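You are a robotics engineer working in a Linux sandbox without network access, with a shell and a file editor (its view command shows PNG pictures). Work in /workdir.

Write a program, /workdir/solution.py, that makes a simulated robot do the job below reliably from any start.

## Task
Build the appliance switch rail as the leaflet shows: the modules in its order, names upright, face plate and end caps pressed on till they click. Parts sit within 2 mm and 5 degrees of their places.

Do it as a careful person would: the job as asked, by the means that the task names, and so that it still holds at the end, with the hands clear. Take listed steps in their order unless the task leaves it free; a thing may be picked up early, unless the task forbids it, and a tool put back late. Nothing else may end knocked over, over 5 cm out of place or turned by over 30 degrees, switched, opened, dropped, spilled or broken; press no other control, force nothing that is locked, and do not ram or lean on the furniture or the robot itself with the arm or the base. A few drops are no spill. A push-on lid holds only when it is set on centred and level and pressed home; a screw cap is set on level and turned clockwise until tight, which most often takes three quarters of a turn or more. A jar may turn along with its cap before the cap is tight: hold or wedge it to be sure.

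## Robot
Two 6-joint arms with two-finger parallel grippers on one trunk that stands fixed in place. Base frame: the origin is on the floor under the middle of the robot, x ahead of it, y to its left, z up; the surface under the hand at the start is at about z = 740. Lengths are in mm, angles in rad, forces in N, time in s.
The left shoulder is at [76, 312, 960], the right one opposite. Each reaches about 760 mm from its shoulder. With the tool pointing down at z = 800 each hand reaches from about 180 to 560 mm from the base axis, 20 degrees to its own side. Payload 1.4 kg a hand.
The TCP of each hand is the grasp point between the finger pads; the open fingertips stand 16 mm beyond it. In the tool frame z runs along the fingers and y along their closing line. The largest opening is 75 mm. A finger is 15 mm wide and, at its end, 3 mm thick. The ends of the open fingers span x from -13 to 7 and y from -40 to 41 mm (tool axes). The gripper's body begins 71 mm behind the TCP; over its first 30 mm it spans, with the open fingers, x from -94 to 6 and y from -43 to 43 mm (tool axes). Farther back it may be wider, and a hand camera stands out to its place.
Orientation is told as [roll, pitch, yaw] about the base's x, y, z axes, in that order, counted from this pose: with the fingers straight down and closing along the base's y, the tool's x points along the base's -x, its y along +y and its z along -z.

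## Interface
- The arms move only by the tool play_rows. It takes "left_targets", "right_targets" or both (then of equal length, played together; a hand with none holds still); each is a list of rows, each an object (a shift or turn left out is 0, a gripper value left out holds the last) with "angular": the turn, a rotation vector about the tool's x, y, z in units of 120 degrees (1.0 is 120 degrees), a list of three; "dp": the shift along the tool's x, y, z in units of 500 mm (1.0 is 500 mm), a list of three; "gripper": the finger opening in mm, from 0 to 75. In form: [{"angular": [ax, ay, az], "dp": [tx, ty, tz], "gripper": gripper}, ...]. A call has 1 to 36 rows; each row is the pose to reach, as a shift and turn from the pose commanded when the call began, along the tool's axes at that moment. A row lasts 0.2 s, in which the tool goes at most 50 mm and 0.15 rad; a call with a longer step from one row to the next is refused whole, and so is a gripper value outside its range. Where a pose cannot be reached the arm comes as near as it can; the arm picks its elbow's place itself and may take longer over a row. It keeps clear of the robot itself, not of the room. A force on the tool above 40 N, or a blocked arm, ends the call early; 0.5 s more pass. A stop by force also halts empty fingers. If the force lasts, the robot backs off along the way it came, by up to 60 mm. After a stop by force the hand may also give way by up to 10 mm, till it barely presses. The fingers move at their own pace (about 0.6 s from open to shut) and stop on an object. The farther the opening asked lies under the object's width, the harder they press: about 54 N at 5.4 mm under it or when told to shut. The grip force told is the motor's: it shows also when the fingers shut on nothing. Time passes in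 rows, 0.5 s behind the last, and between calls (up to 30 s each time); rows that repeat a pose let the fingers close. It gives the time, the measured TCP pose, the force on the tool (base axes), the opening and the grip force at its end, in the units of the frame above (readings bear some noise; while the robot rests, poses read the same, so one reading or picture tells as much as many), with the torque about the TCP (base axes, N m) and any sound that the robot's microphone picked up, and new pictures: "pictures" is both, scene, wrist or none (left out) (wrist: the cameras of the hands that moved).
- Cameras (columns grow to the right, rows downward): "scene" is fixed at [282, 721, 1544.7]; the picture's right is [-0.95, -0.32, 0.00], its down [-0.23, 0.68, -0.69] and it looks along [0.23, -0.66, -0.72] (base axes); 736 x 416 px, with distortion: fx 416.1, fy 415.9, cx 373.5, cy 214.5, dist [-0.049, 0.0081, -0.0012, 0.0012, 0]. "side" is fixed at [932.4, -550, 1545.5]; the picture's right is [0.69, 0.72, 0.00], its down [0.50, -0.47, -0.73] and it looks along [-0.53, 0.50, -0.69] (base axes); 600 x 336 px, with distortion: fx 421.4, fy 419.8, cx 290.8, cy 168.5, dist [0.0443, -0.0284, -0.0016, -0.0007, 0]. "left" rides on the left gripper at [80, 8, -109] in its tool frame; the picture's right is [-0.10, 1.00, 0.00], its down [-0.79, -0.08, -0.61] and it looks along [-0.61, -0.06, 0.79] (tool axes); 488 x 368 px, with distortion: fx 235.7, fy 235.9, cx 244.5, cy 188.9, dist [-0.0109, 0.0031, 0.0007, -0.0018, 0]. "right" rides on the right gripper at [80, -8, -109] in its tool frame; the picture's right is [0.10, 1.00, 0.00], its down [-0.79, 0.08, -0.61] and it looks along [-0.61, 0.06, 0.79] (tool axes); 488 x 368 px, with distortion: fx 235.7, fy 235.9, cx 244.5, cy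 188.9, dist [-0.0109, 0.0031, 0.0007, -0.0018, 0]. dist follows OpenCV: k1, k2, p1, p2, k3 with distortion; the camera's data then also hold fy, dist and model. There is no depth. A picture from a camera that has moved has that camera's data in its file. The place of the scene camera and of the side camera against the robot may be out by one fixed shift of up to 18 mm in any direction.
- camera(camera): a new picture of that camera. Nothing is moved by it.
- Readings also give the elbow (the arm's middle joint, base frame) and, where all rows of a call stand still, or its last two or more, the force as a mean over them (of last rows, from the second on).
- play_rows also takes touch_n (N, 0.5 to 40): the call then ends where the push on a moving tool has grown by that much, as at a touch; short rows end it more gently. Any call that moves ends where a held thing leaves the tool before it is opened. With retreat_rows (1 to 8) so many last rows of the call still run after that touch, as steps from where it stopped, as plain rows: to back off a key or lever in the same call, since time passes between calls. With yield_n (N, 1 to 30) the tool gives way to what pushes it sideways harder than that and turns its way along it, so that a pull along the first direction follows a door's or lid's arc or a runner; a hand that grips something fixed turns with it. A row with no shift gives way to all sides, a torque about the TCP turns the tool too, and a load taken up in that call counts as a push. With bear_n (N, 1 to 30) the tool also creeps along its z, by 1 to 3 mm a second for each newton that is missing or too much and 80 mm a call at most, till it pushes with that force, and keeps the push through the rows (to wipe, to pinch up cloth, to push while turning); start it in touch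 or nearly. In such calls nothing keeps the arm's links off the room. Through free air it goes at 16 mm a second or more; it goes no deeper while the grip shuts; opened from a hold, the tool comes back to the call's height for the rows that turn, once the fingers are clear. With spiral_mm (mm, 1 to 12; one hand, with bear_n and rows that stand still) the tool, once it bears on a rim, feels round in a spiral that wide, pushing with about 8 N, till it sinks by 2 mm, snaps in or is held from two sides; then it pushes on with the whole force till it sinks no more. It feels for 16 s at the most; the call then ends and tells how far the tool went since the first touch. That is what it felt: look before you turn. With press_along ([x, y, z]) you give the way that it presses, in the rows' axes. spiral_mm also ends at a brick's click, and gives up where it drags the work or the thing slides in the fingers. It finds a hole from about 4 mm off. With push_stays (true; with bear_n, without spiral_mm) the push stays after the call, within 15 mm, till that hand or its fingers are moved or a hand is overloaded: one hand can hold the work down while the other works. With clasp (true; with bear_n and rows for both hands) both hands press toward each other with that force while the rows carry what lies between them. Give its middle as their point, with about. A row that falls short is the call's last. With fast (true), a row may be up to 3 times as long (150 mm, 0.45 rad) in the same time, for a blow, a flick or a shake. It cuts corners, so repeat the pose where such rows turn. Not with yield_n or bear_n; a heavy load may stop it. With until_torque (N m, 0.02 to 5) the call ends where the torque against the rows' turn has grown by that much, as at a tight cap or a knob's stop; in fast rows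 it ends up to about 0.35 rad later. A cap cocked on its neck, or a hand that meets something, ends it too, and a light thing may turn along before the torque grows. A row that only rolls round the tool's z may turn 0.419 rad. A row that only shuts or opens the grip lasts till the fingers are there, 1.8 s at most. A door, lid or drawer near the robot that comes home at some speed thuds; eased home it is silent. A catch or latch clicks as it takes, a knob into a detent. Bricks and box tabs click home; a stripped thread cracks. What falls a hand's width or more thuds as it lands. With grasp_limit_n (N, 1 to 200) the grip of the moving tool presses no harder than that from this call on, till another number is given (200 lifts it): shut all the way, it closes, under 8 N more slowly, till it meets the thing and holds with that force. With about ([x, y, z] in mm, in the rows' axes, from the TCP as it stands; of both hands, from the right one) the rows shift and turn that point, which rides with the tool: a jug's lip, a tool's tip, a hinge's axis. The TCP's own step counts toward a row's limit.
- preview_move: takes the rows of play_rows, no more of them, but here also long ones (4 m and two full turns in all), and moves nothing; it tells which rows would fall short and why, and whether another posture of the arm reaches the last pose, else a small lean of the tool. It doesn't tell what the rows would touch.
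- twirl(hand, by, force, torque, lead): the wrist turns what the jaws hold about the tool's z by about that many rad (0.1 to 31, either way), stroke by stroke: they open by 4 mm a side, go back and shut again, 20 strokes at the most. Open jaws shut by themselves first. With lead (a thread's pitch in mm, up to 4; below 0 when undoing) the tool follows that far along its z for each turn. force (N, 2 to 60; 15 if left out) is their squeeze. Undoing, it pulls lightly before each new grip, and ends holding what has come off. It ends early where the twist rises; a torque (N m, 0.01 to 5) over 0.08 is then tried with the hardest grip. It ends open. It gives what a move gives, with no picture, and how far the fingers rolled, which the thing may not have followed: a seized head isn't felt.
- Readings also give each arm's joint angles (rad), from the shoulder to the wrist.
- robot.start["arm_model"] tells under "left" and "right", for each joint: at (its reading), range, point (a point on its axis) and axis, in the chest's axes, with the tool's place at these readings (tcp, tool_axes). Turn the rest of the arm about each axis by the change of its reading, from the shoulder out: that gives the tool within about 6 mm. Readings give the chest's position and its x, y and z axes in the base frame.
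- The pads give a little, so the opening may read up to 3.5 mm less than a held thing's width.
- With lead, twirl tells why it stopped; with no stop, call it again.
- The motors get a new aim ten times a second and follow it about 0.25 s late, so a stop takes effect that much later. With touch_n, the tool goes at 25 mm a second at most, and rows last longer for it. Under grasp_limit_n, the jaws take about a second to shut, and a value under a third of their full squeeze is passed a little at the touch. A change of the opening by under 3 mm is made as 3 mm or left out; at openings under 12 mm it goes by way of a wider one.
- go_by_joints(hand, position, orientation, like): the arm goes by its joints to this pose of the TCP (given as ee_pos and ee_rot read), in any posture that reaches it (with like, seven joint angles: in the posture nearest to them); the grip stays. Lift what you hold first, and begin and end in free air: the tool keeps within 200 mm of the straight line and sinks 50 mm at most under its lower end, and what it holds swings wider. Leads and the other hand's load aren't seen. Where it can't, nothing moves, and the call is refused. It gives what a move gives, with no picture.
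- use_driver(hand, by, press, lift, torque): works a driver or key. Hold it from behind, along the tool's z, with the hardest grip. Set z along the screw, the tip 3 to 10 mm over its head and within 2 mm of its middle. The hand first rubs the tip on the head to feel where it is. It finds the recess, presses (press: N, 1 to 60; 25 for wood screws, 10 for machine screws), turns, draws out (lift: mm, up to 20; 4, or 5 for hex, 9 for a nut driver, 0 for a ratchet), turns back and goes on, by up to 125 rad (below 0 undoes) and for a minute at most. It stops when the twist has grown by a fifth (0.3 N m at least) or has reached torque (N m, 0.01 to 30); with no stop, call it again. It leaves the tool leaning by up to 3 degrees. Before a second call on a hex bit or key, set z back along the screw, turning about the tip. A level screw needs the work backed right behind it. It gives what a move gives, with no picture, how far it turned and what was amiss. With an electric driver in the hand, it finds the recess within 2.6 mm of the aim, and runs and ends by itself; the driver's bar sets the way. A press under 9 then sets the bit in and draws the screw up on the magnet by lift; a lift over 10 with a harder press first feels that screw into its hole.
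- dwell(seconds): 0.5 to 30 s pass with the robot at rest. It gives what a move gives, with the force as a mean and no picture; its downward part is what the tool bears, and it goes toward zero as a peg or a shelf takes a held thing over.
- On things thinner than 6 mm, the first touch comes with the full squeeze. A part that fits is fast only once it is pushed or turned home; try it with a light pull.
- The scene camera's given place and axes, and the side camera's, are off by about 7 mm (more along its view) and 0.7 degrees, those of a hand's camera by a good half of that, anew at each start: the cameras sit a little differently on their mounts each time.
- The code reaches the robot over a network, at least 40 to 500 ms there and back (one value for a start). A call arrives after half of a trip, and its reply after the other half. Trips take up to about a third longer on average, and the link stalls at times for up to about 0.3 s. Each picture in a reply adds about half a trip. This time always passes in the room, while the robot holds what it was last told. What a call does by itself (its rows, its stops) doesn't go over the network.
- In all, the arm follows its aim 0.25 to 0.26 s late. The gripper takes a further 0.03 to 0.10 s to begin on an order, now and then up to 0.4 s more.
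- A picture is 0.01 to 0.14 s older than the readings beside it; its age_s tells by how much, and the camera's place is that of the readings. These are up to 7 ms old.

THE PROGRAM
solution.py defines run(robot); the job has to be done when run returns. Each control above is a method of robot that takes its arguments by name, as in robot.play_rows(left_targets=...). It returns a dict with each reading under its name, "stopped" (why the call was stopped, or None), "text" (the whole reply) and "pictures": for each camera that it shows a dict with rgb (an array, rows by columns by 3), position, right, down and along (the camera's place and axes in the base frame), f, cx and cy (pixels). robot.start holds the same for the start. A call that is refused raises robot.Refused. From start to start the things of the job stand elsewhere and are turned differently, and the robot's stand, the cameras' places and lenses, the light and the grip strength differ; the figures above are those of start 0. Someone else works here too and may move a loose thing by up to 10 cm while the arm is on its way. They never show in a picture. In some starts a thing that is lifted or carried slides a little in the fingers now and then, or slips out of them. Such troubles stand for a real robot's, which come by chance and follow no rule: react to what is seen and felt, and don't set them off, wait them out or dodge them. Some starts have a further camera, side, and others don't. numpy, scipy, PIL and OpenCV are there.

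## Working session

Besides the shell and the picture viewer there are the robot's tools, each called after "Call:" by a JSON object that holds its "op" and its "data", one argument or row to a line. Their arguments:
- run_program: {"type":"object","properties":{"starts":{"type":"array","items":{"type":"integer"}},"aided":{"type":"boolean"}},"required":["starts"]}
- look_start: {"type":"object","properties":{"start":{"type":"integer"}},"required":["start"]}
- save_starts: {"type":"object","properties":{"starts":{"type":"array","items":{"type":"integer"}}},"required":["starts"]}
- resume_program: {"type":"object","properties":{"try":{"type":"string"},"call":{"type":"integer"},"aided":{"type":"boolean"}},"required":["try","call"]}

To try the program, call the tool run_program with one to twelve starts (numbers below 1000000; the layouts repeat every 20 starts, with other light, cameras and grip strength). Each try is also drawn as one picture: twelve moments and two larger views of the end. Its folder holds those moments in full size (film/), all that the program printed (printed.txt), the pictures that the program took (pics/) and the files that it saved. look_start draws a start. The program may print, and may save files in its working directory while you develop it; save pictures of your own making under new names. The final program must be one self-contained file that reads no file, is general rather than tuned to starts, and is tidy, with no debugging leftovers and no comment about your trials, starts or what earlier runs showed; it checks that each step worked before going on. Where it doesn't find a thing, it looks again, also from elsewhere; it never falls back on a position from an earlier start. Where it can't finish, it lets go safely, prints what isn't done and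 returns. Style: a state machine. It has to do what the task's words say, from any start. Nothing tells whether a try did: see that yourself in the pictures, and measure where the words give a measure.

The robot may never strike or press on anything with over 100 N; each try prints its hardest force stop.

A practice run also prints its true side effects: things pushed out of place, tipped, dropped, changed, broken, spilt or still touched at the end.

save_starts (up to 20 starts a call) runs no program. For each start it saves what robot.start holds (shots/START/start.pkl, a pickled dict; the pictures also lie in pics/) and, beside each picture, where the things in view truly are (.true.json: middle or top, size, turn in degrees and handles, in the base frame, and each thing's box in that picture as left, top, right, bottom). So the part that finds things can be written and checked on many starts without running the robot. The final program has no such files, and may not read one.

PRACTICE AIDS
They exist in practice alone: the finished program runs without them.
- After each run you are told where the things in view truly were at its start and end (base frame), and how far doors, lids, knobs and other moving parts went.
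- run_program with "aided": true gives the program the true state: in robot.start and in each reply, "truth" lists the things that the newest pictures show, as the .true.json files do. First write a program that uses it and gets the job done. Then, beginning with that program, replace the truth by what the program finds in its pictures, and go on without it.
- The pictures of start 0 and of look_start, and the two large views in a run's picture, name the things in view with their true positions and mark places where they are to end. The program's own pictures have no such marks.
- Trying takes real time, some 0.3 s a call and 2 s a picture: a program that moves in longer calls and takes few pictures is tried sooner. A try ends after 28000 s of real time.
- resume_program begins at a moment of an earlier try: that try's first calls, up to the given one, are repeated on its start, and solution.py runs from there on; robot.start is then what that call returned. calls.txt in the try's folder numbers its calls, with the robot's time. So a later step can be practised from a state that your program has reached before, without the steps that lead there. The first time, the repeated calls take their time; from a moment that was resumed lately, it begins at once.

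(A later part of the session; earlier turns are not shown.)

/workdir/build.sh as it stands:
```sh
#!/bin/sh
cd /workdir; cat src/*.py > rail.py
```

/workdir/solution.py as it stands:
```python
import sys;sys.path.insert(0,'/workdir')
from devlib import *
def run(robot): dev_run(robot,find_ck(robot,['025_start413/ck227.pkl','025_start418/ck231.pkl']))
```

```bash
cd /workdir; cat src/h_hand.py; cat dev_solution.py; cat devlib.py
```

```text
# --------------------------------------------------------------------------- handling

FAINT_MATCH = 0.5


def travel(arm, goal, height, grip=None):
    """Goes to goal by way of the given height of the TCP."""
    def over(T):
        return arm.eased(raised(T, max(0.0, height - T[2, 3])))

    waypoints = [over(T) for T in (arm.tool, goal) if T[2, 3] < height - 3]
    if arm.held and arm.tool[2, 3] < height - 30:
        waypoints.insert(0, arm.eased(raised(arm.tool, 14)))
    if np.linalg.norm(arm.tool[:2, 3] - goal[:2, 3]) < 10 and gap(arm.tool, goal)[1] < 15:
        waypoints = []
    arm.move(*waypoints, arm.eased(goal), grip=grip)


def back_off(arm, height=35):
    arm.move(arm.eased(raised(arm.tool, height)), pace=14)
    arm.settle()


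def home_in(arm, goal, tolerance, part):
    """Moves and looks till the tool is at goal(), which each look may change."""
    for _ in range(4):
        arm.move(goal(), pace=14)
        view = arm.look()
        if part.match < FAINT_MATCH:
            raise Lost(part)
        distance, angle = gap(arm.tool, goal())
        if distance < tolerance and angle < 1.5:
            break
    if distance > tolerance + 2.5:
        raise Trouble(f"the {arm.side} hand doesn't get into place with the {part.name}")
    return view


def approach(arm, part, grasp):
    """Brings the open hand over a part and returns the picture from there."""
    travel(arm, raised(part.T @ grasp.T, 35), 860, grip=grasp.opening)
    view = arm.look()
    if part.match < FAINT_MATCH:
        raise Lost(part)
    if gap(arm.tool, raised(part.T @ grasp.T, 35))[0] > 5:
        view = home_in(arm, lambda: arm.eased(raised(part.T @ grasp.T, 25)), 3.0, part)
    return view


def take(arm, part, grasp):
    """Lowers the hand onto a part and grips it."""
    home_in(arm, lambda: part.T @ grasp.T, 2.2, part)
    arm.grip(0)
    if arm.opening < 5:
        raise Lost(part)
    if abs(arm.opening - grasp.width + 1) > 3.5:
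        raise Trouble(f"the fingers didn't close on the {part.name}")
    held = inverse(arm.tool) @ part.T
    closing = held[:3, :3] @ grasp.T[:3, 1]
    middle = carry(held, grasp.tip)
    part.T = shift(y=-middle[1]) @ about(middle, pose(R=rotation(np.cross(closing, Y)))) @ held
    part.holder, arm.held = arm, part
    arm.belief.enter(part, in_grip(part, 0.4, 0.6, 0.4, 0.8))


def bring(arm, T, clearance):
    """Carries the held part to the pose T, its underside at the height clearance on the way."""
    part = arm.held
    travel(arm, T @ inverse(part.T), clearance + arm.tool[2, 3] - part.world[2, 3])
    arm.belief.loosen(part, in_grip(part, 0.1, 0.8, 0.2, 1.2))
    arm.look()


def hover(arm, goal, tolerance):
    """Holds the part at goal() over the rail, and makes sure that the rail is there."""
    part = arm.held
    home_in(arm, lambda: goal() @ inverse(part.T), tolerance, part)
    rail = [other for other in arm.belief.parts if other.kind == "trough" or other.base]
    if mean_match(rail) < FAINT_MATCH:
        raise Lost(next(other for other in rail if not other.base))


def note_resting(arm, height, cov):
    """From now on the held part is taken to rest below the hand, level and at this height."""
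    part, now = arm.held, arm.held.world
    part.T, part.holder, arm.held = shift(now[0, 3], now[1, 3], height) @ turn(Z, heading(now)), None, None
    arm.belief.enter(part, cov)


def let_go(arm, opening, rest):
    """Opens the fingers and backs off; the part stays on a level support at the height of the pose rest."""
    note_resting(arm, rest[2, 3], spread6(1.0, 0.2, 0.1, np.degrees(0.7 / arm.held.shape.radius)))
    arm.grip(opening)
    back_off(arm)
    arm.look()


def lead(arm, stages, pushed=(0, 0, 0)):
    """Leads the held part, or else the tool, through (pose, force, rows) stages."""
    handle = arm.held.T if arm.held else np.eye(4)
    start, pushed = arm.tool @ handle, np.asarray(pushed, float)
    poses, forces = [], []
    for T, force, rows in stages:
        for share in np.arange(1, rows + 1) / rows:
            poses.append(blend(start, T, share) @ inverse(handle))
            push = pushed + (force - pushed) * share
            forces.append(np.r_[push, np.cross(carry(poses[-1], FINGER_TIP) - poses[-1][:3, 3], push)])
        start, pushed = T, force
    arm.follow(poses, forces)


def cornered(mouth, corner, back, height, roll, pitch):
    """A part's pose with its corner lowest, drawn back from the mouth's corner by (x, y) mm."""
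    side = np.sign(corner)
    lean = turn(Y, side[0] * roll) @ turn(X, -side[1] * pitch)
    return mouth @ shift(-side[0] * back[0], -side[1] * back[1], height) @ about(corner, lean)


def set_down(arm, T, opening):
    """Stands the held part on the table."""
    part = arm.held
    bring(arm, raised(T, 15), 825)
    lead(arm, [(raised(T, 2), 0 * Z, 3), (raised(T, -2), -1.5 * Z, 3), (raised(T, -2), -1.5 * Z, 1)])
    lead(arm, [(part.world, 0 * Z, 2)])
    let_go(arm, opening, T)


def fit_grid(arm, seat, end):
    """Dips one corner of the grid into the trough, draws it against the walls and levels it."""
    corner = np.array([23.5, 125 * arm.sign, 0])

    def at(back, height, roll, pitch):
        return cornered(seat() @ shift(z=GRID_SINK), corner, back, height, roll, pitch)

    bring(arm, at((4, 5), 30, 0, 0), 810)
    hover(arm, lambda: at((4, 5), 5, 8, 1.2), 2.0)
    across, along = (seat()[:3, :3] * np.sign(corner)).T[:2]
    lead(arm, [(at((4, 5), -5, 8, 1.2), -1.5 * Z, 5), (at((4, 0), -5, 8, 1.2), 4 * along - 1.5 * Z, 5),
               (at((4, 0), -5, 8, -0.3), 4 * along - 2 * Z, 4), (at((0, 0), -5, 8, 0), 3 * (across + along) - 2 * Z, 5),
               (at((0, 0), -6, 0, 0), 3 * (across + along - Z), 5), (seat(), -7 * Z, 4), (seat(), -Z, 4)])


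def fit_module(arm, seat, end):
    """Dips one corner of the module into its window, draws it into the window's corner and levels it."""
    corner = np.array([-17.6, 10.7 * arm.sign, 0])

    def at(back, height, roll, pitch):
        return cornered(seat() @ shift(z=MODULE_SINK), corner, (back, back), height, roll, pitch)

    bring(arm, at(4.5, 24, 6, 9), 822)
    hover(arm, lambda: at(4.5, 5, 6, 9), 1.8)
    inward = seat()[:3, :3] @ np.sign(corner)
    lead(arm, [(at(4.5, -4, 6, 9), -1.5 * Z, 4), (at(4, -4, 6, 9), -2 * Z, 1), (at(0, -5, 6, 9), 2.5 * inward - 2 * Z, 5),
               (at(0, -8, 4, 6), 2 * inward - 2 * Z, 3), (at(0, -12, 0, 0), inward - 2 * Z, 3),
               (seat(), -2 * Z, 4), (seat(), -6 * Z, 2), (seat(), -Z, 3)])


def fit_plate(arm, seat, end):
    """Leans the plate so that the near edges of its windows slip down beside the modules' heads first."""
    def at(back, height, roll):
        return seat() @ shift(-back, 0, 12.2 + height) @ about((-15.7, 0, 11.5), turn(Y, -roll))

    bring(arm, at(2.5, 22, 8), 822)
    hover(arm, lambda: at(2.5, 4, 8), 1.2)
    across, along = seat()[:3, :2].T
    touching = at(2.5, -3, 8)
    lead(arm, [(at(2.5, -2, 8), -Z, 4), (touching, 2.5 * along - 2 * Z, 3), (touching, -2.5 * along - 2 * Z, 6),
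               (touching, 2.5 * along - 2 * Z, 6), (touching, -2 * Z, 3), (at(0, -4, 8), 3 * across - 2 * Z, 5),
               (at(0, -6, 0), 2 * across - 3 * Z, 5), (seat(), -3 * Z, 4)])


def fit_cap(arm, seat, end):
    """Stands the cap on its pins and zigzags it along the face plate's end till they drop into their holes."""
    def at(back, out, height):
        return seat() @ shift(back, out * end, PIN_LONG + height)

    bring(arm, at(4, 1.5, 20), 822)
    hover(arm, lambda: at(4, 1.5, 5), 2.0)
    across, outward = seat()[:3, 0], end * seat()[:3, 1]
    zigzag = [(at(back, 1.75 * side - 0.25, -3), 2 * side * outward - 0.7 * across - 2.5 * Z, 4)
              for back, side in zip(range(4, -5, -1), cycle((-1, 1)))]
    lead(arm, [(at(4, 1.5, -2), -Z, 4), *zigzag, (at(0, 0, -5), -2.5 * Z, 4), (at(0, 0, -9), -3 * Z, 4)])


def press_on(arm, part, grasp):
    """Pushes a part down with the fingertips, harder if it doesn't click, and backs off."""
    travel(arm, raised(part.world @ grasp.T, 22), 860, grip=grasp.opening)
    home_in(arm, lambda: raised(part.world @ grasp.T, 13), 1.8, part)
    touching, clicks, pushed = part.world @ grasp.T, arm.clicks, -18 * Z
    lead(arm, [(touching, -1.5 * Z, 5), (touching, pushed, 8), (touching, pushed, 2)])
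    if arm.clicks == clicks:
        arm.bear(29)
        pushed = -25 * Z
    lead(arm, [(arm.tool, 0 * Z, 6), (arm.tool, 0 * Z, 1)], pushed)
    back_off(arm)
    arm.look()


import sys;sys.path.insert(0,'/workdir')
from devlib import *
def run(robot): dev_run(robot)
import pickle,os,time,numpy as np,cv2
from rail import *
import rail,builtins
def print(*a,**k):
    with open('log.txt','a') as fh: builtins.print(*a,**k,file=fh)
if os.getcwd()=='/workdir': print=builtins.print
np.set_printoptions(precision=1,suppress=True,linewidth=200)
def overlay(view,parts,sc=2):
    im=cv2.resize(cv2.cvtColor((255*(view.rgb/255.)**.7).astype(np.uint8),cv2.COLOR_RGB2BGR),None,fx=sc,fy=sc,interpolation=cv2.INTER_CUBIC)
    for b in parts:
        i=view.visible(b,parts)
        if not len(i):continue
        for u in view.project(carry(b.world,b.shape.points[i])):cv2.circle(im,tuple(np.round(((u+.5)*sc-.5)*16).astype(int)),10,(255,0,255) if b.holder else (0,255,0),-1,cv2.LINE_AA,4)
    return cv2.rotate(im,cv2.ROTATE_180)
def truth_world(B):
    P={}
    def add(n,k,x,y,z,cov):
        P[n]=Part(k,shift(x,y,z));B.enter(P[n],cov)
    add('board','board',568,45,752,spread6(1,.1,.01,.1))
    add('trough','trough',484,45,752,spread6(1,.2,.05,.2));add('grid','grid',571,45,760,spread6(1,.3,.1,.3));add('plate','plate',656,45,760,spread6(1,.3,.1,.3))
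    for n,x,y in[('red',493,-225),('fuse1',493,250),('blue',568,415),('fuse2',493,380),('yellow',493,315),('fuse3',568,-325),('green',493,-160),('fuse4',493,-290)]:add(n,'module',x,y,752,spread6(1,.2,.2,1))
    add('capL','cap',493,445,754,spread6(1,.5,.5,1));add('capR','cap',493,-355,754,spread6(1,.5,.5,1))
    return P
def tw(T):
    t=to_twist(T);return np.r_[t[:3],np.degrees(t[3:])]
class Spy:
    """wraps the robot: counts calls, prints sounds"""
    def __init__(s,robot,n=0): s._r=robot;s.start=robot.start;s.Refused=robot.Refused;s.n=n;s.last=robot.start;s.truth={};pickle.dump(dict(robot.start),open('start.pkl','wb'))
    def __getattr__(s,k):
        if k.startswith('_'): raise AttributeError(k)
        f=getattr(s._r,k)
        def g(**kw):
            r=f(**kw);s.n+=1;s.last=r
            with open('replies.pkl','ab') as fh: pickle.dump((s.n,k,kw,{a:b for a,b in r.items() if a!='pictures'}),fh)
            for t in r.get('truth') or []:
                s.truth[t['name']]=t
            for line in r['text'].split('\n'):
                if 'heard' in line: print('   [call',s.n,']',line[:200],[r[x+'_ft_force'] for x in('left','right') if x+'_targets' in kw],'bear' if 'bear_n' in kw else '')
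            if r['stopped']:print('   [call',s.n,'] STOPPED',r['stopped'])
            return r
        return g
def save(name,state,arms):
    rb=arms[0].robot;keep=[a.reply for a in arms]
    for a in arms:a.robot=None;a.reply=None
    pickle.dump((rb.n,state),open(f'ck_{name}.pkl','wb'));print('CHECKPOINT',name,'after call',rb.n)
    for a,k in zip(arms,keep):a.robot=rb;a.reply=k
_look=Arm.look
def look(self,*a,**k):
    before=self.tool.copy();t=time.process_time();view=_look(self,*a,**k);n=self.robot.n
    parts=[p for p in self.belief.parts if p.holder in(None,self)]
    print(f'look {n} {self.side} corr',tw(inverse(before)@self.tool),' '.join(f'{p.name.split()[0] if p.kind=="module" else p.kind}:{p.seen}/{p.match:.2f}' for p in parts if p.seen>15),f'cpu {time.process_time()-t:.1f}')
    cv2.imwrite(f'o{n:03d}.jpg',overlay(view,parts),[cv2.IMWRITE_JPEG_QUALITY,88])
    return view
Arm.look=look
def replies(run):
    out=[];fh=open(f'/workdir/runs/{run}/replies.pkl','rb')
    while True:
        try:out.append(pickle.load(fh))
        except EOFError:return out
def load(robot,path):
    n,state=pickle.load(open('/workdir/runs/'+path,'rb'));robot=Spy(robot,n)
    for a in state[1]:a.robot=robot;a.reply=robot.start
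    return robot,state
def tr_(robot,name,near=None):
    ts=[t for t in robot.last.get('truth') or [] if name in t['name']]
    if near is not None and ts: ts=[min(ts,key=lambda t:np.linalg.norm(np.array(t['centre'])-near))]
    return [(t['centre'],t['yaw']+90,t['tilt'],t['foot_top_z']) for t in ts]
class Replay:
    """plays back the replies of a run, whatever is asked"""
    class Refused(Exception):pass
    def __init__(s,run):
        import glob,json
        s.log=replies(run);s.n=0;s.last=None
        s.start=pickle.load(open('/workdir/runs/%s/start.pkl'%run if os.path.exists('/workdir/runs/%s/start.pkl'%run) else '/workdir/shots/%s/start.pkl'%run.split('start')[1],'rb'))
        s.pics=[f for f in sorted(glob.glob(f'/workdir/runs/{run}/pics/*.png'),key=lambda f:int(f.split('/')[-1].split('_')[0])) if '/000_' not in f]
    def __getattr__(s,k):
        if k.startswith('_'): raise AttributeError(k)
        def g(**kw):
            import json
            n,name,kw0,r=s.log[s.n];s.n+=1;assert name==k,(name,k,n)
            if k=='camera':
                f=s.pics.pop(0);d=json.load(open(f[:-3]+'json'));d['rgb']=cv2.imread(f)[...,::-1].copy();r=dict(r,pictures={kw['camera']:d})
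            return r
        return g

class DevJob(Job):
    first='find_board'
    def find_board(s):
        return Job.find_board(s) if s.first=='find_board' else getattr(s,s.first)
def _wrap(name):
    f=getattr(Job,name)
    def g(s):
        rb=s.robot;t=time.process_time()
        if name=='choose' and rb.n:
            keep=[a.reply for a in s.arms];s.robot=None;s.resume=None
            for a in s.arms:a.robot=a.reply=None
            tr,s.trouble=s.trouble,None
            pickle.dump((rb.n,s),open(f'ck{rb.n:03d}.pkl','wb'));s.robot=rb;s.trouble=tr;s.resume=s.choose
            for a,k in zip(s.arms,keep):a.robot=rb;a.reply=k
        print(f'## {name} call {rb.n} t={rb.last.get("time_s")}', s.steps[0].name if s.steps else '')
        if name=='recover':print('   TROUBLE',s.trouble)
        if name in('release','recover') and s.arm.held and s.steps:print('   off',tw(inverse(s.seat(s.steps[0]))@s.arm.held.world),'latched',s.latched,'open',s.arm.opening)
        r=f(s)
        if name=='choose' and r==s.pick:
            p=s.plan;print(f'   plan {p.part.name} {p.grasp.arm.side} merit {p.merit:.2f} cost {p.grasp.cost:.3f} at',tw(inverse(s.board.T)@p.part.T)+(568,45,752,0,0,0),'' if p.spot is None else tw(inverse(s.board.T)@p.spot)+(568,45,752,0,0,0),f'cpu {time.process_time()-t:.1f}')
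        if name in('survey','search'):print('   missing',s.missing,'gland',s.gland,[(p.name,(tw(inverse(s.board.T)@p.T)+(568,45,752,0,0,0))[[0,1,2,5]].round().tolist(),round(float(p.match),2)) for p in s.others() if p not in s.fitted],f'cpu {time.process_time()-t:.1f}')
        return r
    g.__name__=name;return g
for _n in'survey search read_leaflet choose pick put_aside fit press release inspect recover give_up'.split():setattr(DevJob,_n,_wrap(_n))
def dev_run(robot,ck=None):
    if ck:
        n,job=pickle.load(open('/workdir/runs/'+ck,'rb'));robot=Spy(robot,n);job.robot=robot;job.first='choose'
        for a in job.arms:a.robot=robot;a.reply=robot.start;a.clicks=getattr(a,'clicks',0)
    else:job=DevJob(Spy(robot))
    job.run()
_check=Job.check
def check(s):
    step,part=s.steps[0],s.plan.part
    print('   after',tw(inverse(s.seat(step))@part.T),part.seen,round(float(part.match),2));return _check(s)
DevJob.check=check
_inspect=DevJob.inspect
def inspect(s):
    r=_inspect(s)
    print('   final',' '.join(f'{p.name[:3]}:{p.seen}/{p.match:.2f}' for p in s.fitted))
    return r
DevJob.inspect=inspect

# ---- event record for offline re-filtering
EV=dict(list=None,quiet=0,file=None)
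def ev(*e):
    if EV['quiet']:return
    if EV['list'] is not None:EV['list'].append(e)
    elif os.getcwd()!='/workdir':
        with open('events.pkl','ab') as fh:pickle.dump(e,fh)
def armstate(a):return a.side,a.q.copy(),a.slack.copy(),a.load.copy(),a.opening
def pid(p):
    if not hasattr(p,'uid'):p.uid=int(time.time()*1e6)%10**12+id(p)%997
    return p.uid
_l2=Arm.look
def look(self,*a,**k):
    EV['quiet']+=1
    try:v=_l2(self,*a,**k)
    finally:EV['quiet']-=1
    pic=dict(rgb=cv2.imencode('.png',v.rgb)[1],f=v.focal[0],fy=v.focal[1],cx=v.centre[0]+.5,cy=v.centre[1]+.5,dist=v.dist)
    job=EV.get('job');ev('look',self.robot.n,armstate(self),pic,bool(k.get('touching')),(job.steps[0].kind,job.steps[0].y) if job and job.steps else None)
    return v
Arm.look=look
_enter,_loosen,_forget=Belief.enter,Belief.loosen,Belief.forget
def enter(s,t,cov):
    import sys
    who=sys._getframe(1).f_code.co_name;job=EV.get('job')
    if isinstance(t,Part) and job:ev('enter',who,pid(t),t.kind,t.colour,t.T.copy(),cov,armstate(job.arm),job.plan and (job.plan.grasp.T,job.plan.grasp.tip),job.steps[0].y if job.plan and job.plan.spot is None and job.steps else None)
    _enter(s,t,cov)
def loosen(s,t,cov):
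    import sys
    if isinstance(t,Part):ev('loosen',sys._getframe(1).f_code.co_name,pid(t),cov)
    _loosen(s,t,cov)
Belief.enter,Belief.loosen=enter,loosen
_run=Job.run
def jobrun(s):EV['job']=s;_run(s)
Job.run=jobrun
def events(run):
    out=[];fh=open(f'/workdir/runs/{run}/events.pkl','rb')
    while True:
        try:out.append(pickle.load(fh))
        except EOFError:return out
def find_ck(robot,cks):
    import glob,json
    pos=[p['position'] for p in robot.start['pictures'].values()]
    for ck in cks:
        for f in glob.glob(f'/workdir/runs/{ck.split("/")[0]}/pics/*t.json'):
            if '/000_' not in f and any(np.allclose(json.load(open(f))['position'],p,atol=.3) for p in pos):return ck
    raise KeyError(list(robot.start))
```

```bash
cd /workdir; cat src/e_arm.py src/g_plan.py
```

```text
# --------------------------------------------------------------------------- the arms

JOINTS = [0, 1, 3, 4, 5, 6]
STIFFNESS = np.array([80, 80, 80, 10, 10, 10]) * 1000.0
FRICTION_LAG = np.array([3.5, 17, 12, 8, 8, 7]) / 1000
BACKLASH = np.array([0.003, 0, 0, 0, 0, 0])
FLEX = np.array([0.1, 0.1, 0.04, 0.05, 0.12, 0.08])
STRAIGHTEST_ELBOW, EASY = 0.3, 0.6


class Trouble(Exception):
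    """A step didn't work."""


class Lost(Trouble):
    def __init__(self, part):
        super().__init__(f"the {part.name} isn't where it was")
        self.part = part


class Arm:
    """One arm, steered in joint space with allowance for its soft, sticky joints."""

    def __init__(self, robot, side, belief):
        self.robot, self.side, self.belief = robot, side, belief
        self.sign = 1 if side == "left" else -1
        model, chest = robot.start["arm_model"][side], np.array(robot.start["chest position"])
        self.zero = np.array(model["at"])[JOINTS]
        self.limits = np.array(model["range"])[JOINTS].T
        self.pivots = np.array(model["point"])[JOINTS] + chest
        axes = np.array(model["axis"])[JOINTS]
        self.axes = axes / np.linalg.norm(axes, axis=1, keepdims=True)
        u, _, vt = np.linalg.svd(np.array(model["tool_axes"]).T)
        self.zero_tool = pose(np.array(model["tcp"]) + chest, u @ vt)
        self.error = np.zeros(len(ERROR_SPREAD))
        belief.enter(self, np.diag(ERROR_SPREAD ** 2))
        self.sag, self.lag = np.zeros(6), FRICTION_LAG.copy()
        self.held, self.adrift, self.clicks = None, True, 0
        self.q = np.array(robot.start[side + "_joint angles"])[JOINTS]
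        self.ordered, self.slack = self.q, np.zeros(6)
        self.read(robot.start)
        self.ordered, self.last_look = self.q, self.tool
        view = View(robot.start["pictures"][side])
        self.mount = fit_mount(view, side, self.opening, inverse(self.reading) @ view.T)

    def forward(self, q):
        """Pose of the tool and its Jacobian in the base frame."""
        T, axes, pivots = np.eye(4), [], []
        for axis, pivot, angle in zip(self.axes, self.pivots, q - self.zero):
            axes.append(T[:3, :3] @ axis)
            pivots.append(carry(T, pivot))
            R = rotation(axis * angle)
            T = T @ pose(pivot - R @ pivot, R)
        T = T @ self.zero_tool
        return T, np.hstack([np.cross(axes, T[:3, 3] - np.array(pivots)), axes]).T

    def solve(self, T, q, low=-np.inf, high=np.inf):
        """Joint angles near q and within bounds for a pose of the model, and the distance that remains."""
        scale = np.array([1, 1, 1, 200, 200, 200])
        q = np.clip(q, low, high)
        for _ in range(60):
            now, J = self.forward(q)
            miss = np.r_[T[:3, 3] - now[:3, 3], rotvec_of(T[:3, :3] @ now[:3, :3].T)] * scale
            J = J * scale[:, None]
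            step = np.linalg.solve(J.T @ J + 20 * np.eye(6), J.T @ miss)
            J = J * ~((q <= low) & (step < 0) | (q >= high) & (step > 0))
            step = np.linalg.solve(J.T @ J + 20 * np.eye(6), J.T @ miss)
            if np.abs(step).max() < 2e-5:
                break
            q = np.clip(q + step * min(1, 0.3 / np.abs(step).max()), low, high)
        return q, np.linalg.norm(miss)

    def joints_for(self, T, q):
        """Joint readings at which the unloaded tool truly has the pose T, and the distance that remains."""
        offsets, base, tool = self.error[:6], self.error[12:15], self.error[15:21] + self.error[21:]
        low, high = self.limits[0] + 0.04, self.limits[1] - 0.04
        low[2] = STRAIGHTEST_ELBOW
        q, miss = self.solve(pose(-base) @ T @ inverse(from_twist(tool)), q + offsets, low + offsets, high + offsets)
        return q - offsets, miss

    def ease(self, T):
        """How far a pose is from a straight elbow and from the joints' stops; 0 if it is out of reach."""
        q, miss = self.joints_for(T, self.zero)
        return 0.0 if miss > 0.5 else min(q[2], 0.1 + 4 * np.abs(self.limits - q).min())

    def eased(self, T):
        """The pose T, leaning outward as far as is needed to reach it with ease."""
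        outward = (T[:3, 3] - self.pivots[0]) * (1, 1, 0)
        axis = np.cross(outward / np.linalg.norm(outward), Z)
        best = 0.0, T
        for lean in range(0, 40, 3):
            leaning = about(T[:3, 3], turn(axis, lean)) @ T
            ease = self.ease(leaning)
            if ease > EASY:
                return leaning
            if ease > best[0] + 0.05:
                best = ease, leaning
        return best[1]

    def correct(self, step):
        self.error += step
        self.locate()

    def locate(self):
        self.links = self.q - self.slack - (FLEX + self.error[6:12]) * self.load
        T, self.jacobian = self.forward(self.links + self.error[:6])
        self.tool = pose(self.error[12:15]) @ T @ from_twist(self.error[15:21] + self.error[21:])

    @property
    def camera(self):
        return self.tool @ self.mount

    def camera_jacobian(self):
        """Twist of the camera in its own frame for a change of each error term."""
        to_tool = adjoint(pose(R=self.tool[:3, :3].T))
        joints = to_tool @ self.jacobian
        return adjoint(inverse(self.mount)) @ np.hstack([joints, -joints * self.load, to_tool[:, :3], np.eye(6), np.eye(6)])

    def call(self, control, **arguments):
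        """Calls the robot and listens: a part snaps when it latches and pops when it comes loose."""
        reply = control(**arguments)
        for line in reply["text"].split("\n"):
            if line.startswith("heard"):
                self.clicks += line.count("snap") - line.count("pop")
        return reply

    def read(self, reply):
        roll, pitch, yaw = np.degrees(reply[self.side + "_ee_rot"])
        self.reading = pose(reply[self.side + "_ee_pos"]) @ turn(Z, yaw) @ turn(Y, pitch) @ turn(X, roll) @ DOWN
        self.q = self.solve(self.reading, np.array(reply[self.side + "_joint angles"])[JOINTS])[0]
        stretch = self.ordered - self.q - self.sag
        self.load = stretch - np.clip(stretch, -self.lag, self.lag)
        self.opening = reply[self.side + "_grip_width"]
        self.force = np.array(reply[self.side + "_ft_force"])
        self.reply = reply
        self.locate()

    def play(self, orders, grip=None):
        """Sends joint orders as rows."""
        steps = [self.ordered]
        for order in orders:
            distance, angle = gap(self.forward(steps[-1])[0], self.forward(order)[0])
            count = int(max(distance / 45, angle / 8)) + 1
            steps.extend(np.linspace(steps[-1], order, count + 1)[1:])
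        for first in range(1, len(steps), 36):
            chunk, origin = steps[first:first + 36], inverse(self.forward(self.ordered)[0])
            twists = [to_twist(origin @ self.forward(order)[0]) for order in chunk]
            rows = [{"dp": list(t[:3] / 500), "angular": list(t[3:] / np.radians(120))} for t in twists]
            if grip is not None:
                rows = [dict(row, gripper=float(grip)) for row in rows]
            reply = self.call(self.robot.play_rows, **{self.side + "_targets": rows})
            for order in chunk:
                q = np.clip(self.q, order - self.sag - self.lag, order - self.sag + self.lag)
                self.q, self.slack = q, np.clip(self.slack + q - self.q, -BACKLASH, BACKLASH)
            self.ordered = chunk[-1]
            self.read(reply)
            if reply["stopped"]:
                self.ordered, self.adrift = self.q, True
                self.read(reply)
                raise Trouble(f"the {self.side} arm was stopped: {reply['stopped']}")

    def follow(self, poses, forces=None, grip=None):
        """Leads the tool through true poses, one a row, pushing with the given forces."""
        links, orders = self.links, []
        way = np.clip((self.ordered - self.q - self.sag) / self.lag, -1, 1)
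        slack = self.slack
        for k, T in enumerate(poses):
            previous, (links, miss) = links, self.joints_for(T, links)
            if miss > 25:
                raise Trouble(f"the {self.side} hand can't reach {T[:3, 3].round()}")
            way = np.clip(way + (links - previous) / (0.1 * self.lag), -1, 1)
            slack = np.clip(slack + (links - previous) * 10, -BACKLASH, BACKLASH)
            q = links + slack
            orders.append(q + self.sag + way * self.lag)
            if forces is not None:
                orders[-1] += (1 + FLEX) * (self.forward(q)[1].T @ forces[k]) / STIFFNESS
        self.play(orders, grip)
        if forces is None and not self.adrift:
            miss = np.clip(q - self.q, -0.02, 0.02) * (np.abs(way) > 0.9)
            self.sag += 0.4 * miss
            self.lag = np.clip(self.lag + 0.15 * miss * way, 0.4 * FRICTION_LAG, 2 * FRICTION_LAG)

    def move(self, *waypoints, pace=35.0, grip=None):
        """Moves through free air along straight lines and eases into the last pose."""
        poses, start = [], self.tool
        for T in waypoints:
            distance, angle = gap(start, T)
            length = max(distance / pace, angle / min(6.5, pace / 3), 0.5)
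            shares = np.arange(1, int(length) + 2) / (int(length) + 1)
            if T is waypoints[-1]:
                last = 1 - 1 / len(shares)
                shares = np.r_[shares[:-1], 1 - (1 - last) * np.array([0.4, 0.12, 0.02, 0])]
            poses += [blend(start, T, share) for share in shares]
            start = T
        self.follow(poses, grip=grip)

    def grip(self, opening):
        self.play([self.ordered] * 3, opening)

    def bear(self, force):
        """Presses straight down with a force."""
        aim, before = self.forward(self.ordered)[0], self.force[2]
        reply = self.call(self.robot.play_rows, **{self.side + "_targets": [{"dp": [0.0, 0.0, 0.0]}] * 10},
                          bear_n=force, press_along=list(aim[:3, :3].T @ -Z))
        height = self.reading[2, 3]
        self.read(reply)
        J = self.forward(self.q)[1]
        stiffness = np.linalg.inv((J / STIFFNESS) @ J.T)[2, 2]
        crept = height - self.reading[2, 3] + (self.force[2] - before) / stiffness
        self.ordered = self.q if reply["stopped"] else self.solve(shift(z=-crept) @ aim, self.ordered)[0]
        self.read(reply)
        self.adrift = True

    def settle(self):
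        """After a press the robot's aim is known only roughly; a move by the joints sets it anew."""
        if self.adrift:
            reply = self.call(self.robot.go_by_joints, hand=self.side, position=self.reply[self.side + "_ee_pos"],
                              orientation=self.reply[self.side + "_ee_rot"], like=self.reply[self.side + "_joint angles"])
            self.ordered, self.adrift = self.q, False
            self.read(reply)

    def snap(self):
        view = View(self.call(self.robot.camera, camera=self.side)["pictures"][self.side])
        view.hide_gripper(finger_outlines(self.side, self.opening), self.mount)
        view.T = self.camera
        return view

    def look(self, touching=False):
        """Takes a picture and brings the filter up to date with it."""
        view = self.snap()
        distance, angle = gap(self.last_look, self.tool)
        keep = np.exp(-distance / 200 - angle / 50 - (0.5 if touching else 0.06))
        self.belief.fade(self, keep, np.diag(ERROR_SPREAD[-6:] ** 2) * (1 - keep ** 2))
        self.locate()
        for part in self.belief.parts:
            if part.holder:
                self.belief.loosen(part, in_grip(part, 0.05, 0.12, 0.1, 0.4))
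            elif part.kind != "board" and not part.base:
                self.belief.loosen(part, spread6(0.08, 0, 0, np.degrees(0.05 / part.shape.radius)))
        self.belief.observe(self, view, [self.held] if touching else [])
        self.last_look = self.tool
        return view


# --------------------------------------------------------------------------- choosing grasps

# For each kind: the fingertips' place, the hand's yaw, its tilts in order of liking (degrees),
# the part's width there and the opening. All are for the left hand; the right one is its mirror image.
FITTING = {"grid": ((1, 0, 7), 0, (31, 34, 37), 61.1, 75),
           "module": ((0, 0, 36), -90, (10, 5, 14, 0, 18, 21), 30, 46),
           "plate": ((0, 0, 5), -90, (12, 16, 20), 54, 70),
           "cap": ((0, 0, 14.5), -90, (15, 10, 5, 20), 53, 70)}
CARRYING = {"grid": ((1, 56, 7), 0, (33, 36, 39), 61.1, 75),
            "module": ((0, 0, 36), 0, (15, 25, 35), 21, 37),
            "plate": ((-2, 103, 9.5), 0, (33, 36, 39), 43.85, 58),
            "cap": ((0, 0, 16), 0, (15, 25, 35), 23, 39)}
PRESSING = {"plate": ((0, -5, PLATE_HIGH), -90, (12, 16, 20), 0, 40),
            "cap": ((0, -5, CAP_HIGH), -90, (15, 10, 5, 20), 0, 26)}
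AMPLE, SCANT = 0.85, 0.48


def raised(T, height):
    return shift(z=height) @ T


class Grasp:
    """Where an arm's tool stands in a part's frame, and how wide the part is there."""

    def __init__(self, arm, tip, yaw, tilt, width, opening, cost):
        self.arm, self.tip, self.width, self.opening, self.cost = arm, np.array(tip, float), width, opening, cost
        self.T = pose(tip) @ pointing(yaw, tilt) @ pose(-FINGER_TIP)

    def ease(self, T):
        """How easily the arm holds a part so at the pose T."""
        return min(AMPLE, self.arm.ease(raised(T @ self.T, 10)))

    def free(self, T, others):
        """Whether the open hand keeps off the other parts while the part has the pose T."""
        points = carry(T @ self.T, hand_points(self.opening))
        for other in others:
            local = carry(inverse(other.world), points)
            if np.any(np.all((local > other.shape.low - 1.5) & (local < other.shape.high + 1.5), axis=1)):
                return False
        return True


def hand_points(opening):
    """Points on the fingers, the gripper's body and the camera, in the tool frame."""
    points = list(product((-94, -70, -45, -20, 6), (-43, -20, 0, 20, 43), (-71, -101)))
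    points += product((70, 95), (-25, 0, 25), (-97, -121))
    for z, share, side in product((16.3, 10, 3, -5, -15, -30, -45), np.linspace(0, 1, 5), (1, -1)):
        back, thick = -5.3 - 0.88 * (16.3 - z), np.interp(z, (-53, -11, 16.3), (25, 7.4, 3))
        points.append((6 + share * (back - 6), side * (opening / 2 + thick + share * (3 - thick)), z))
    return points


def grasps(table, kind, arms, turned=0):
    tip, yaw, tilts, width, opening = table[kind]
    return [Grasp(arm, carry(turn(Z, turned), np.multiply(tip, (1, arm.sign, 1))), yaw * arm.sign + turned, tilt, width, opening, 0.025 * rank)
            for arm in arms for rank, tilt in enumerate(tilts)]


class Plan:
    """A part, how to grip it, and where to stand it if it can't go straight to its seat."""

    def __init__(self, merit, part, grasp, spot=None):
        self.merit, self.part, self.grasp, self.spot = merit, part, grasp, spot


def direct_plans(part, seat, arms, others):
    for grasp in grasps(FITTING, part.kind, arms):
        ease = min(grasp.ease(part.T), grasp.ease(seat))
        if ease > SCANT and grasp.free(part.T, others):
            yield Plan(ease - grasp.cost, part, grasp)


def free_spots(part, others, board):
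    """Poses in which the part can stand on the table in front of the board."""
    places = product((170, -170), (0,)) if part.kind in LONG else product((-55, 0, 55, -120, 120), range(-135, 181, 45))
    spots = [board.T @ shift(-BOARD_HALF[0] - 53, y, TABLE_Z - BOARD_Z) @ turn(Z, yaw) for y, yaw in places]
    return [spot for spot in spots if not any(overlap(Part(part.kind, spot), other, 15) for other in others)]


def relay_plans(part, seat, arms, others, board):
    """Ways to stand the part on a free spot, such that it can be fitted from there."""
    def usable(choice, T):
        eases = [(grasp.ease(T), grasp) for grasp in choice if grasp.free(T, others)]
        return [(ease, grasp) for ease, grasp in eases if ease > STRAIGHTEST_ELBOW]

    firsts = usable([grasp for table in (FITTING, CARRYING) for turned in (0, 180) for grasp in grasps(table, part.kind, arms, turned)], part.T)
    seconds = [grasp for grasp in grasps(FITTING, part.kind, arms) if grasp.ease(seat) > SCANT]
    for spot in free_spots(part, others, board):
        onward = max((ease - grasp.cost for ease, grasp in usable(seconds, spot)), default=0)
        if onward > EASY:
            distance, angle = gap(part.T, spot)
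            for ease, grasp in firsts:
                ease = min(ease, grasp.ease(spot))
                if ease > STRAIGHTEST_ELBOW and grasp.free(spot, others):
                    yield Plan(ease + onward - grasp.cost - distance / 5000 - angle / 1000, part, grasp, spot)
```

```bash
cd /workdir; ./build.sh; cp dev_solution.py solution.py; cat lg.sh; cat summ.py | head -40; df -h . | tail -1
```

```text
#!/bin/sh
# compact log: lg.sh run [from-call to-call]
grep -v "^look\|^RES\|start \[\|spiral" runs/$1/log.txt | sed -E 's/ cpu [0-9.]+//; s/t=None//; s/merit [0-9.]+ cost//' | cut -c1-${2:-150}
import pickle,json,glob
for s in range(20):
    d=pickle.load(open(f'shots/{s}/start.pkl','rb'))
    print('---',s,[k for k in d['pictures'] if k in('scene','side','left','right')],d['left_ee_pos'],d['right_ee_pos'],d['chest position'], d['pictures']['scene']['position'], d['pictures']['scene']['f'], d['pictures']['scene']['rgb'].shape, d['pictures']['left']['f'],d['pictures']['left']['rgb'].shape)
    th={}
    for f in glob.glob(f'shots/{s}/pics/*.true.json'):
        for t in json.load(open(f))['things']:
            th[(t['name'],tuple(t['centre']))]=t
    for k,t in sorted(th.items(),key=lambda kv:kv[1]['centre'][1]):
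        print('  ',t['name'][:12].ljust(12),t['centre'],t['yaw'],t['size'] if s in(1,2,3) or 'module grid' in t['name'] else '', {a:b for a,b in t.items() if a not in('name','centre','yaw','size','tilt','foot_top_z','box')} or '')
/dev/vda        252G  9.3G   72G  12% /
```

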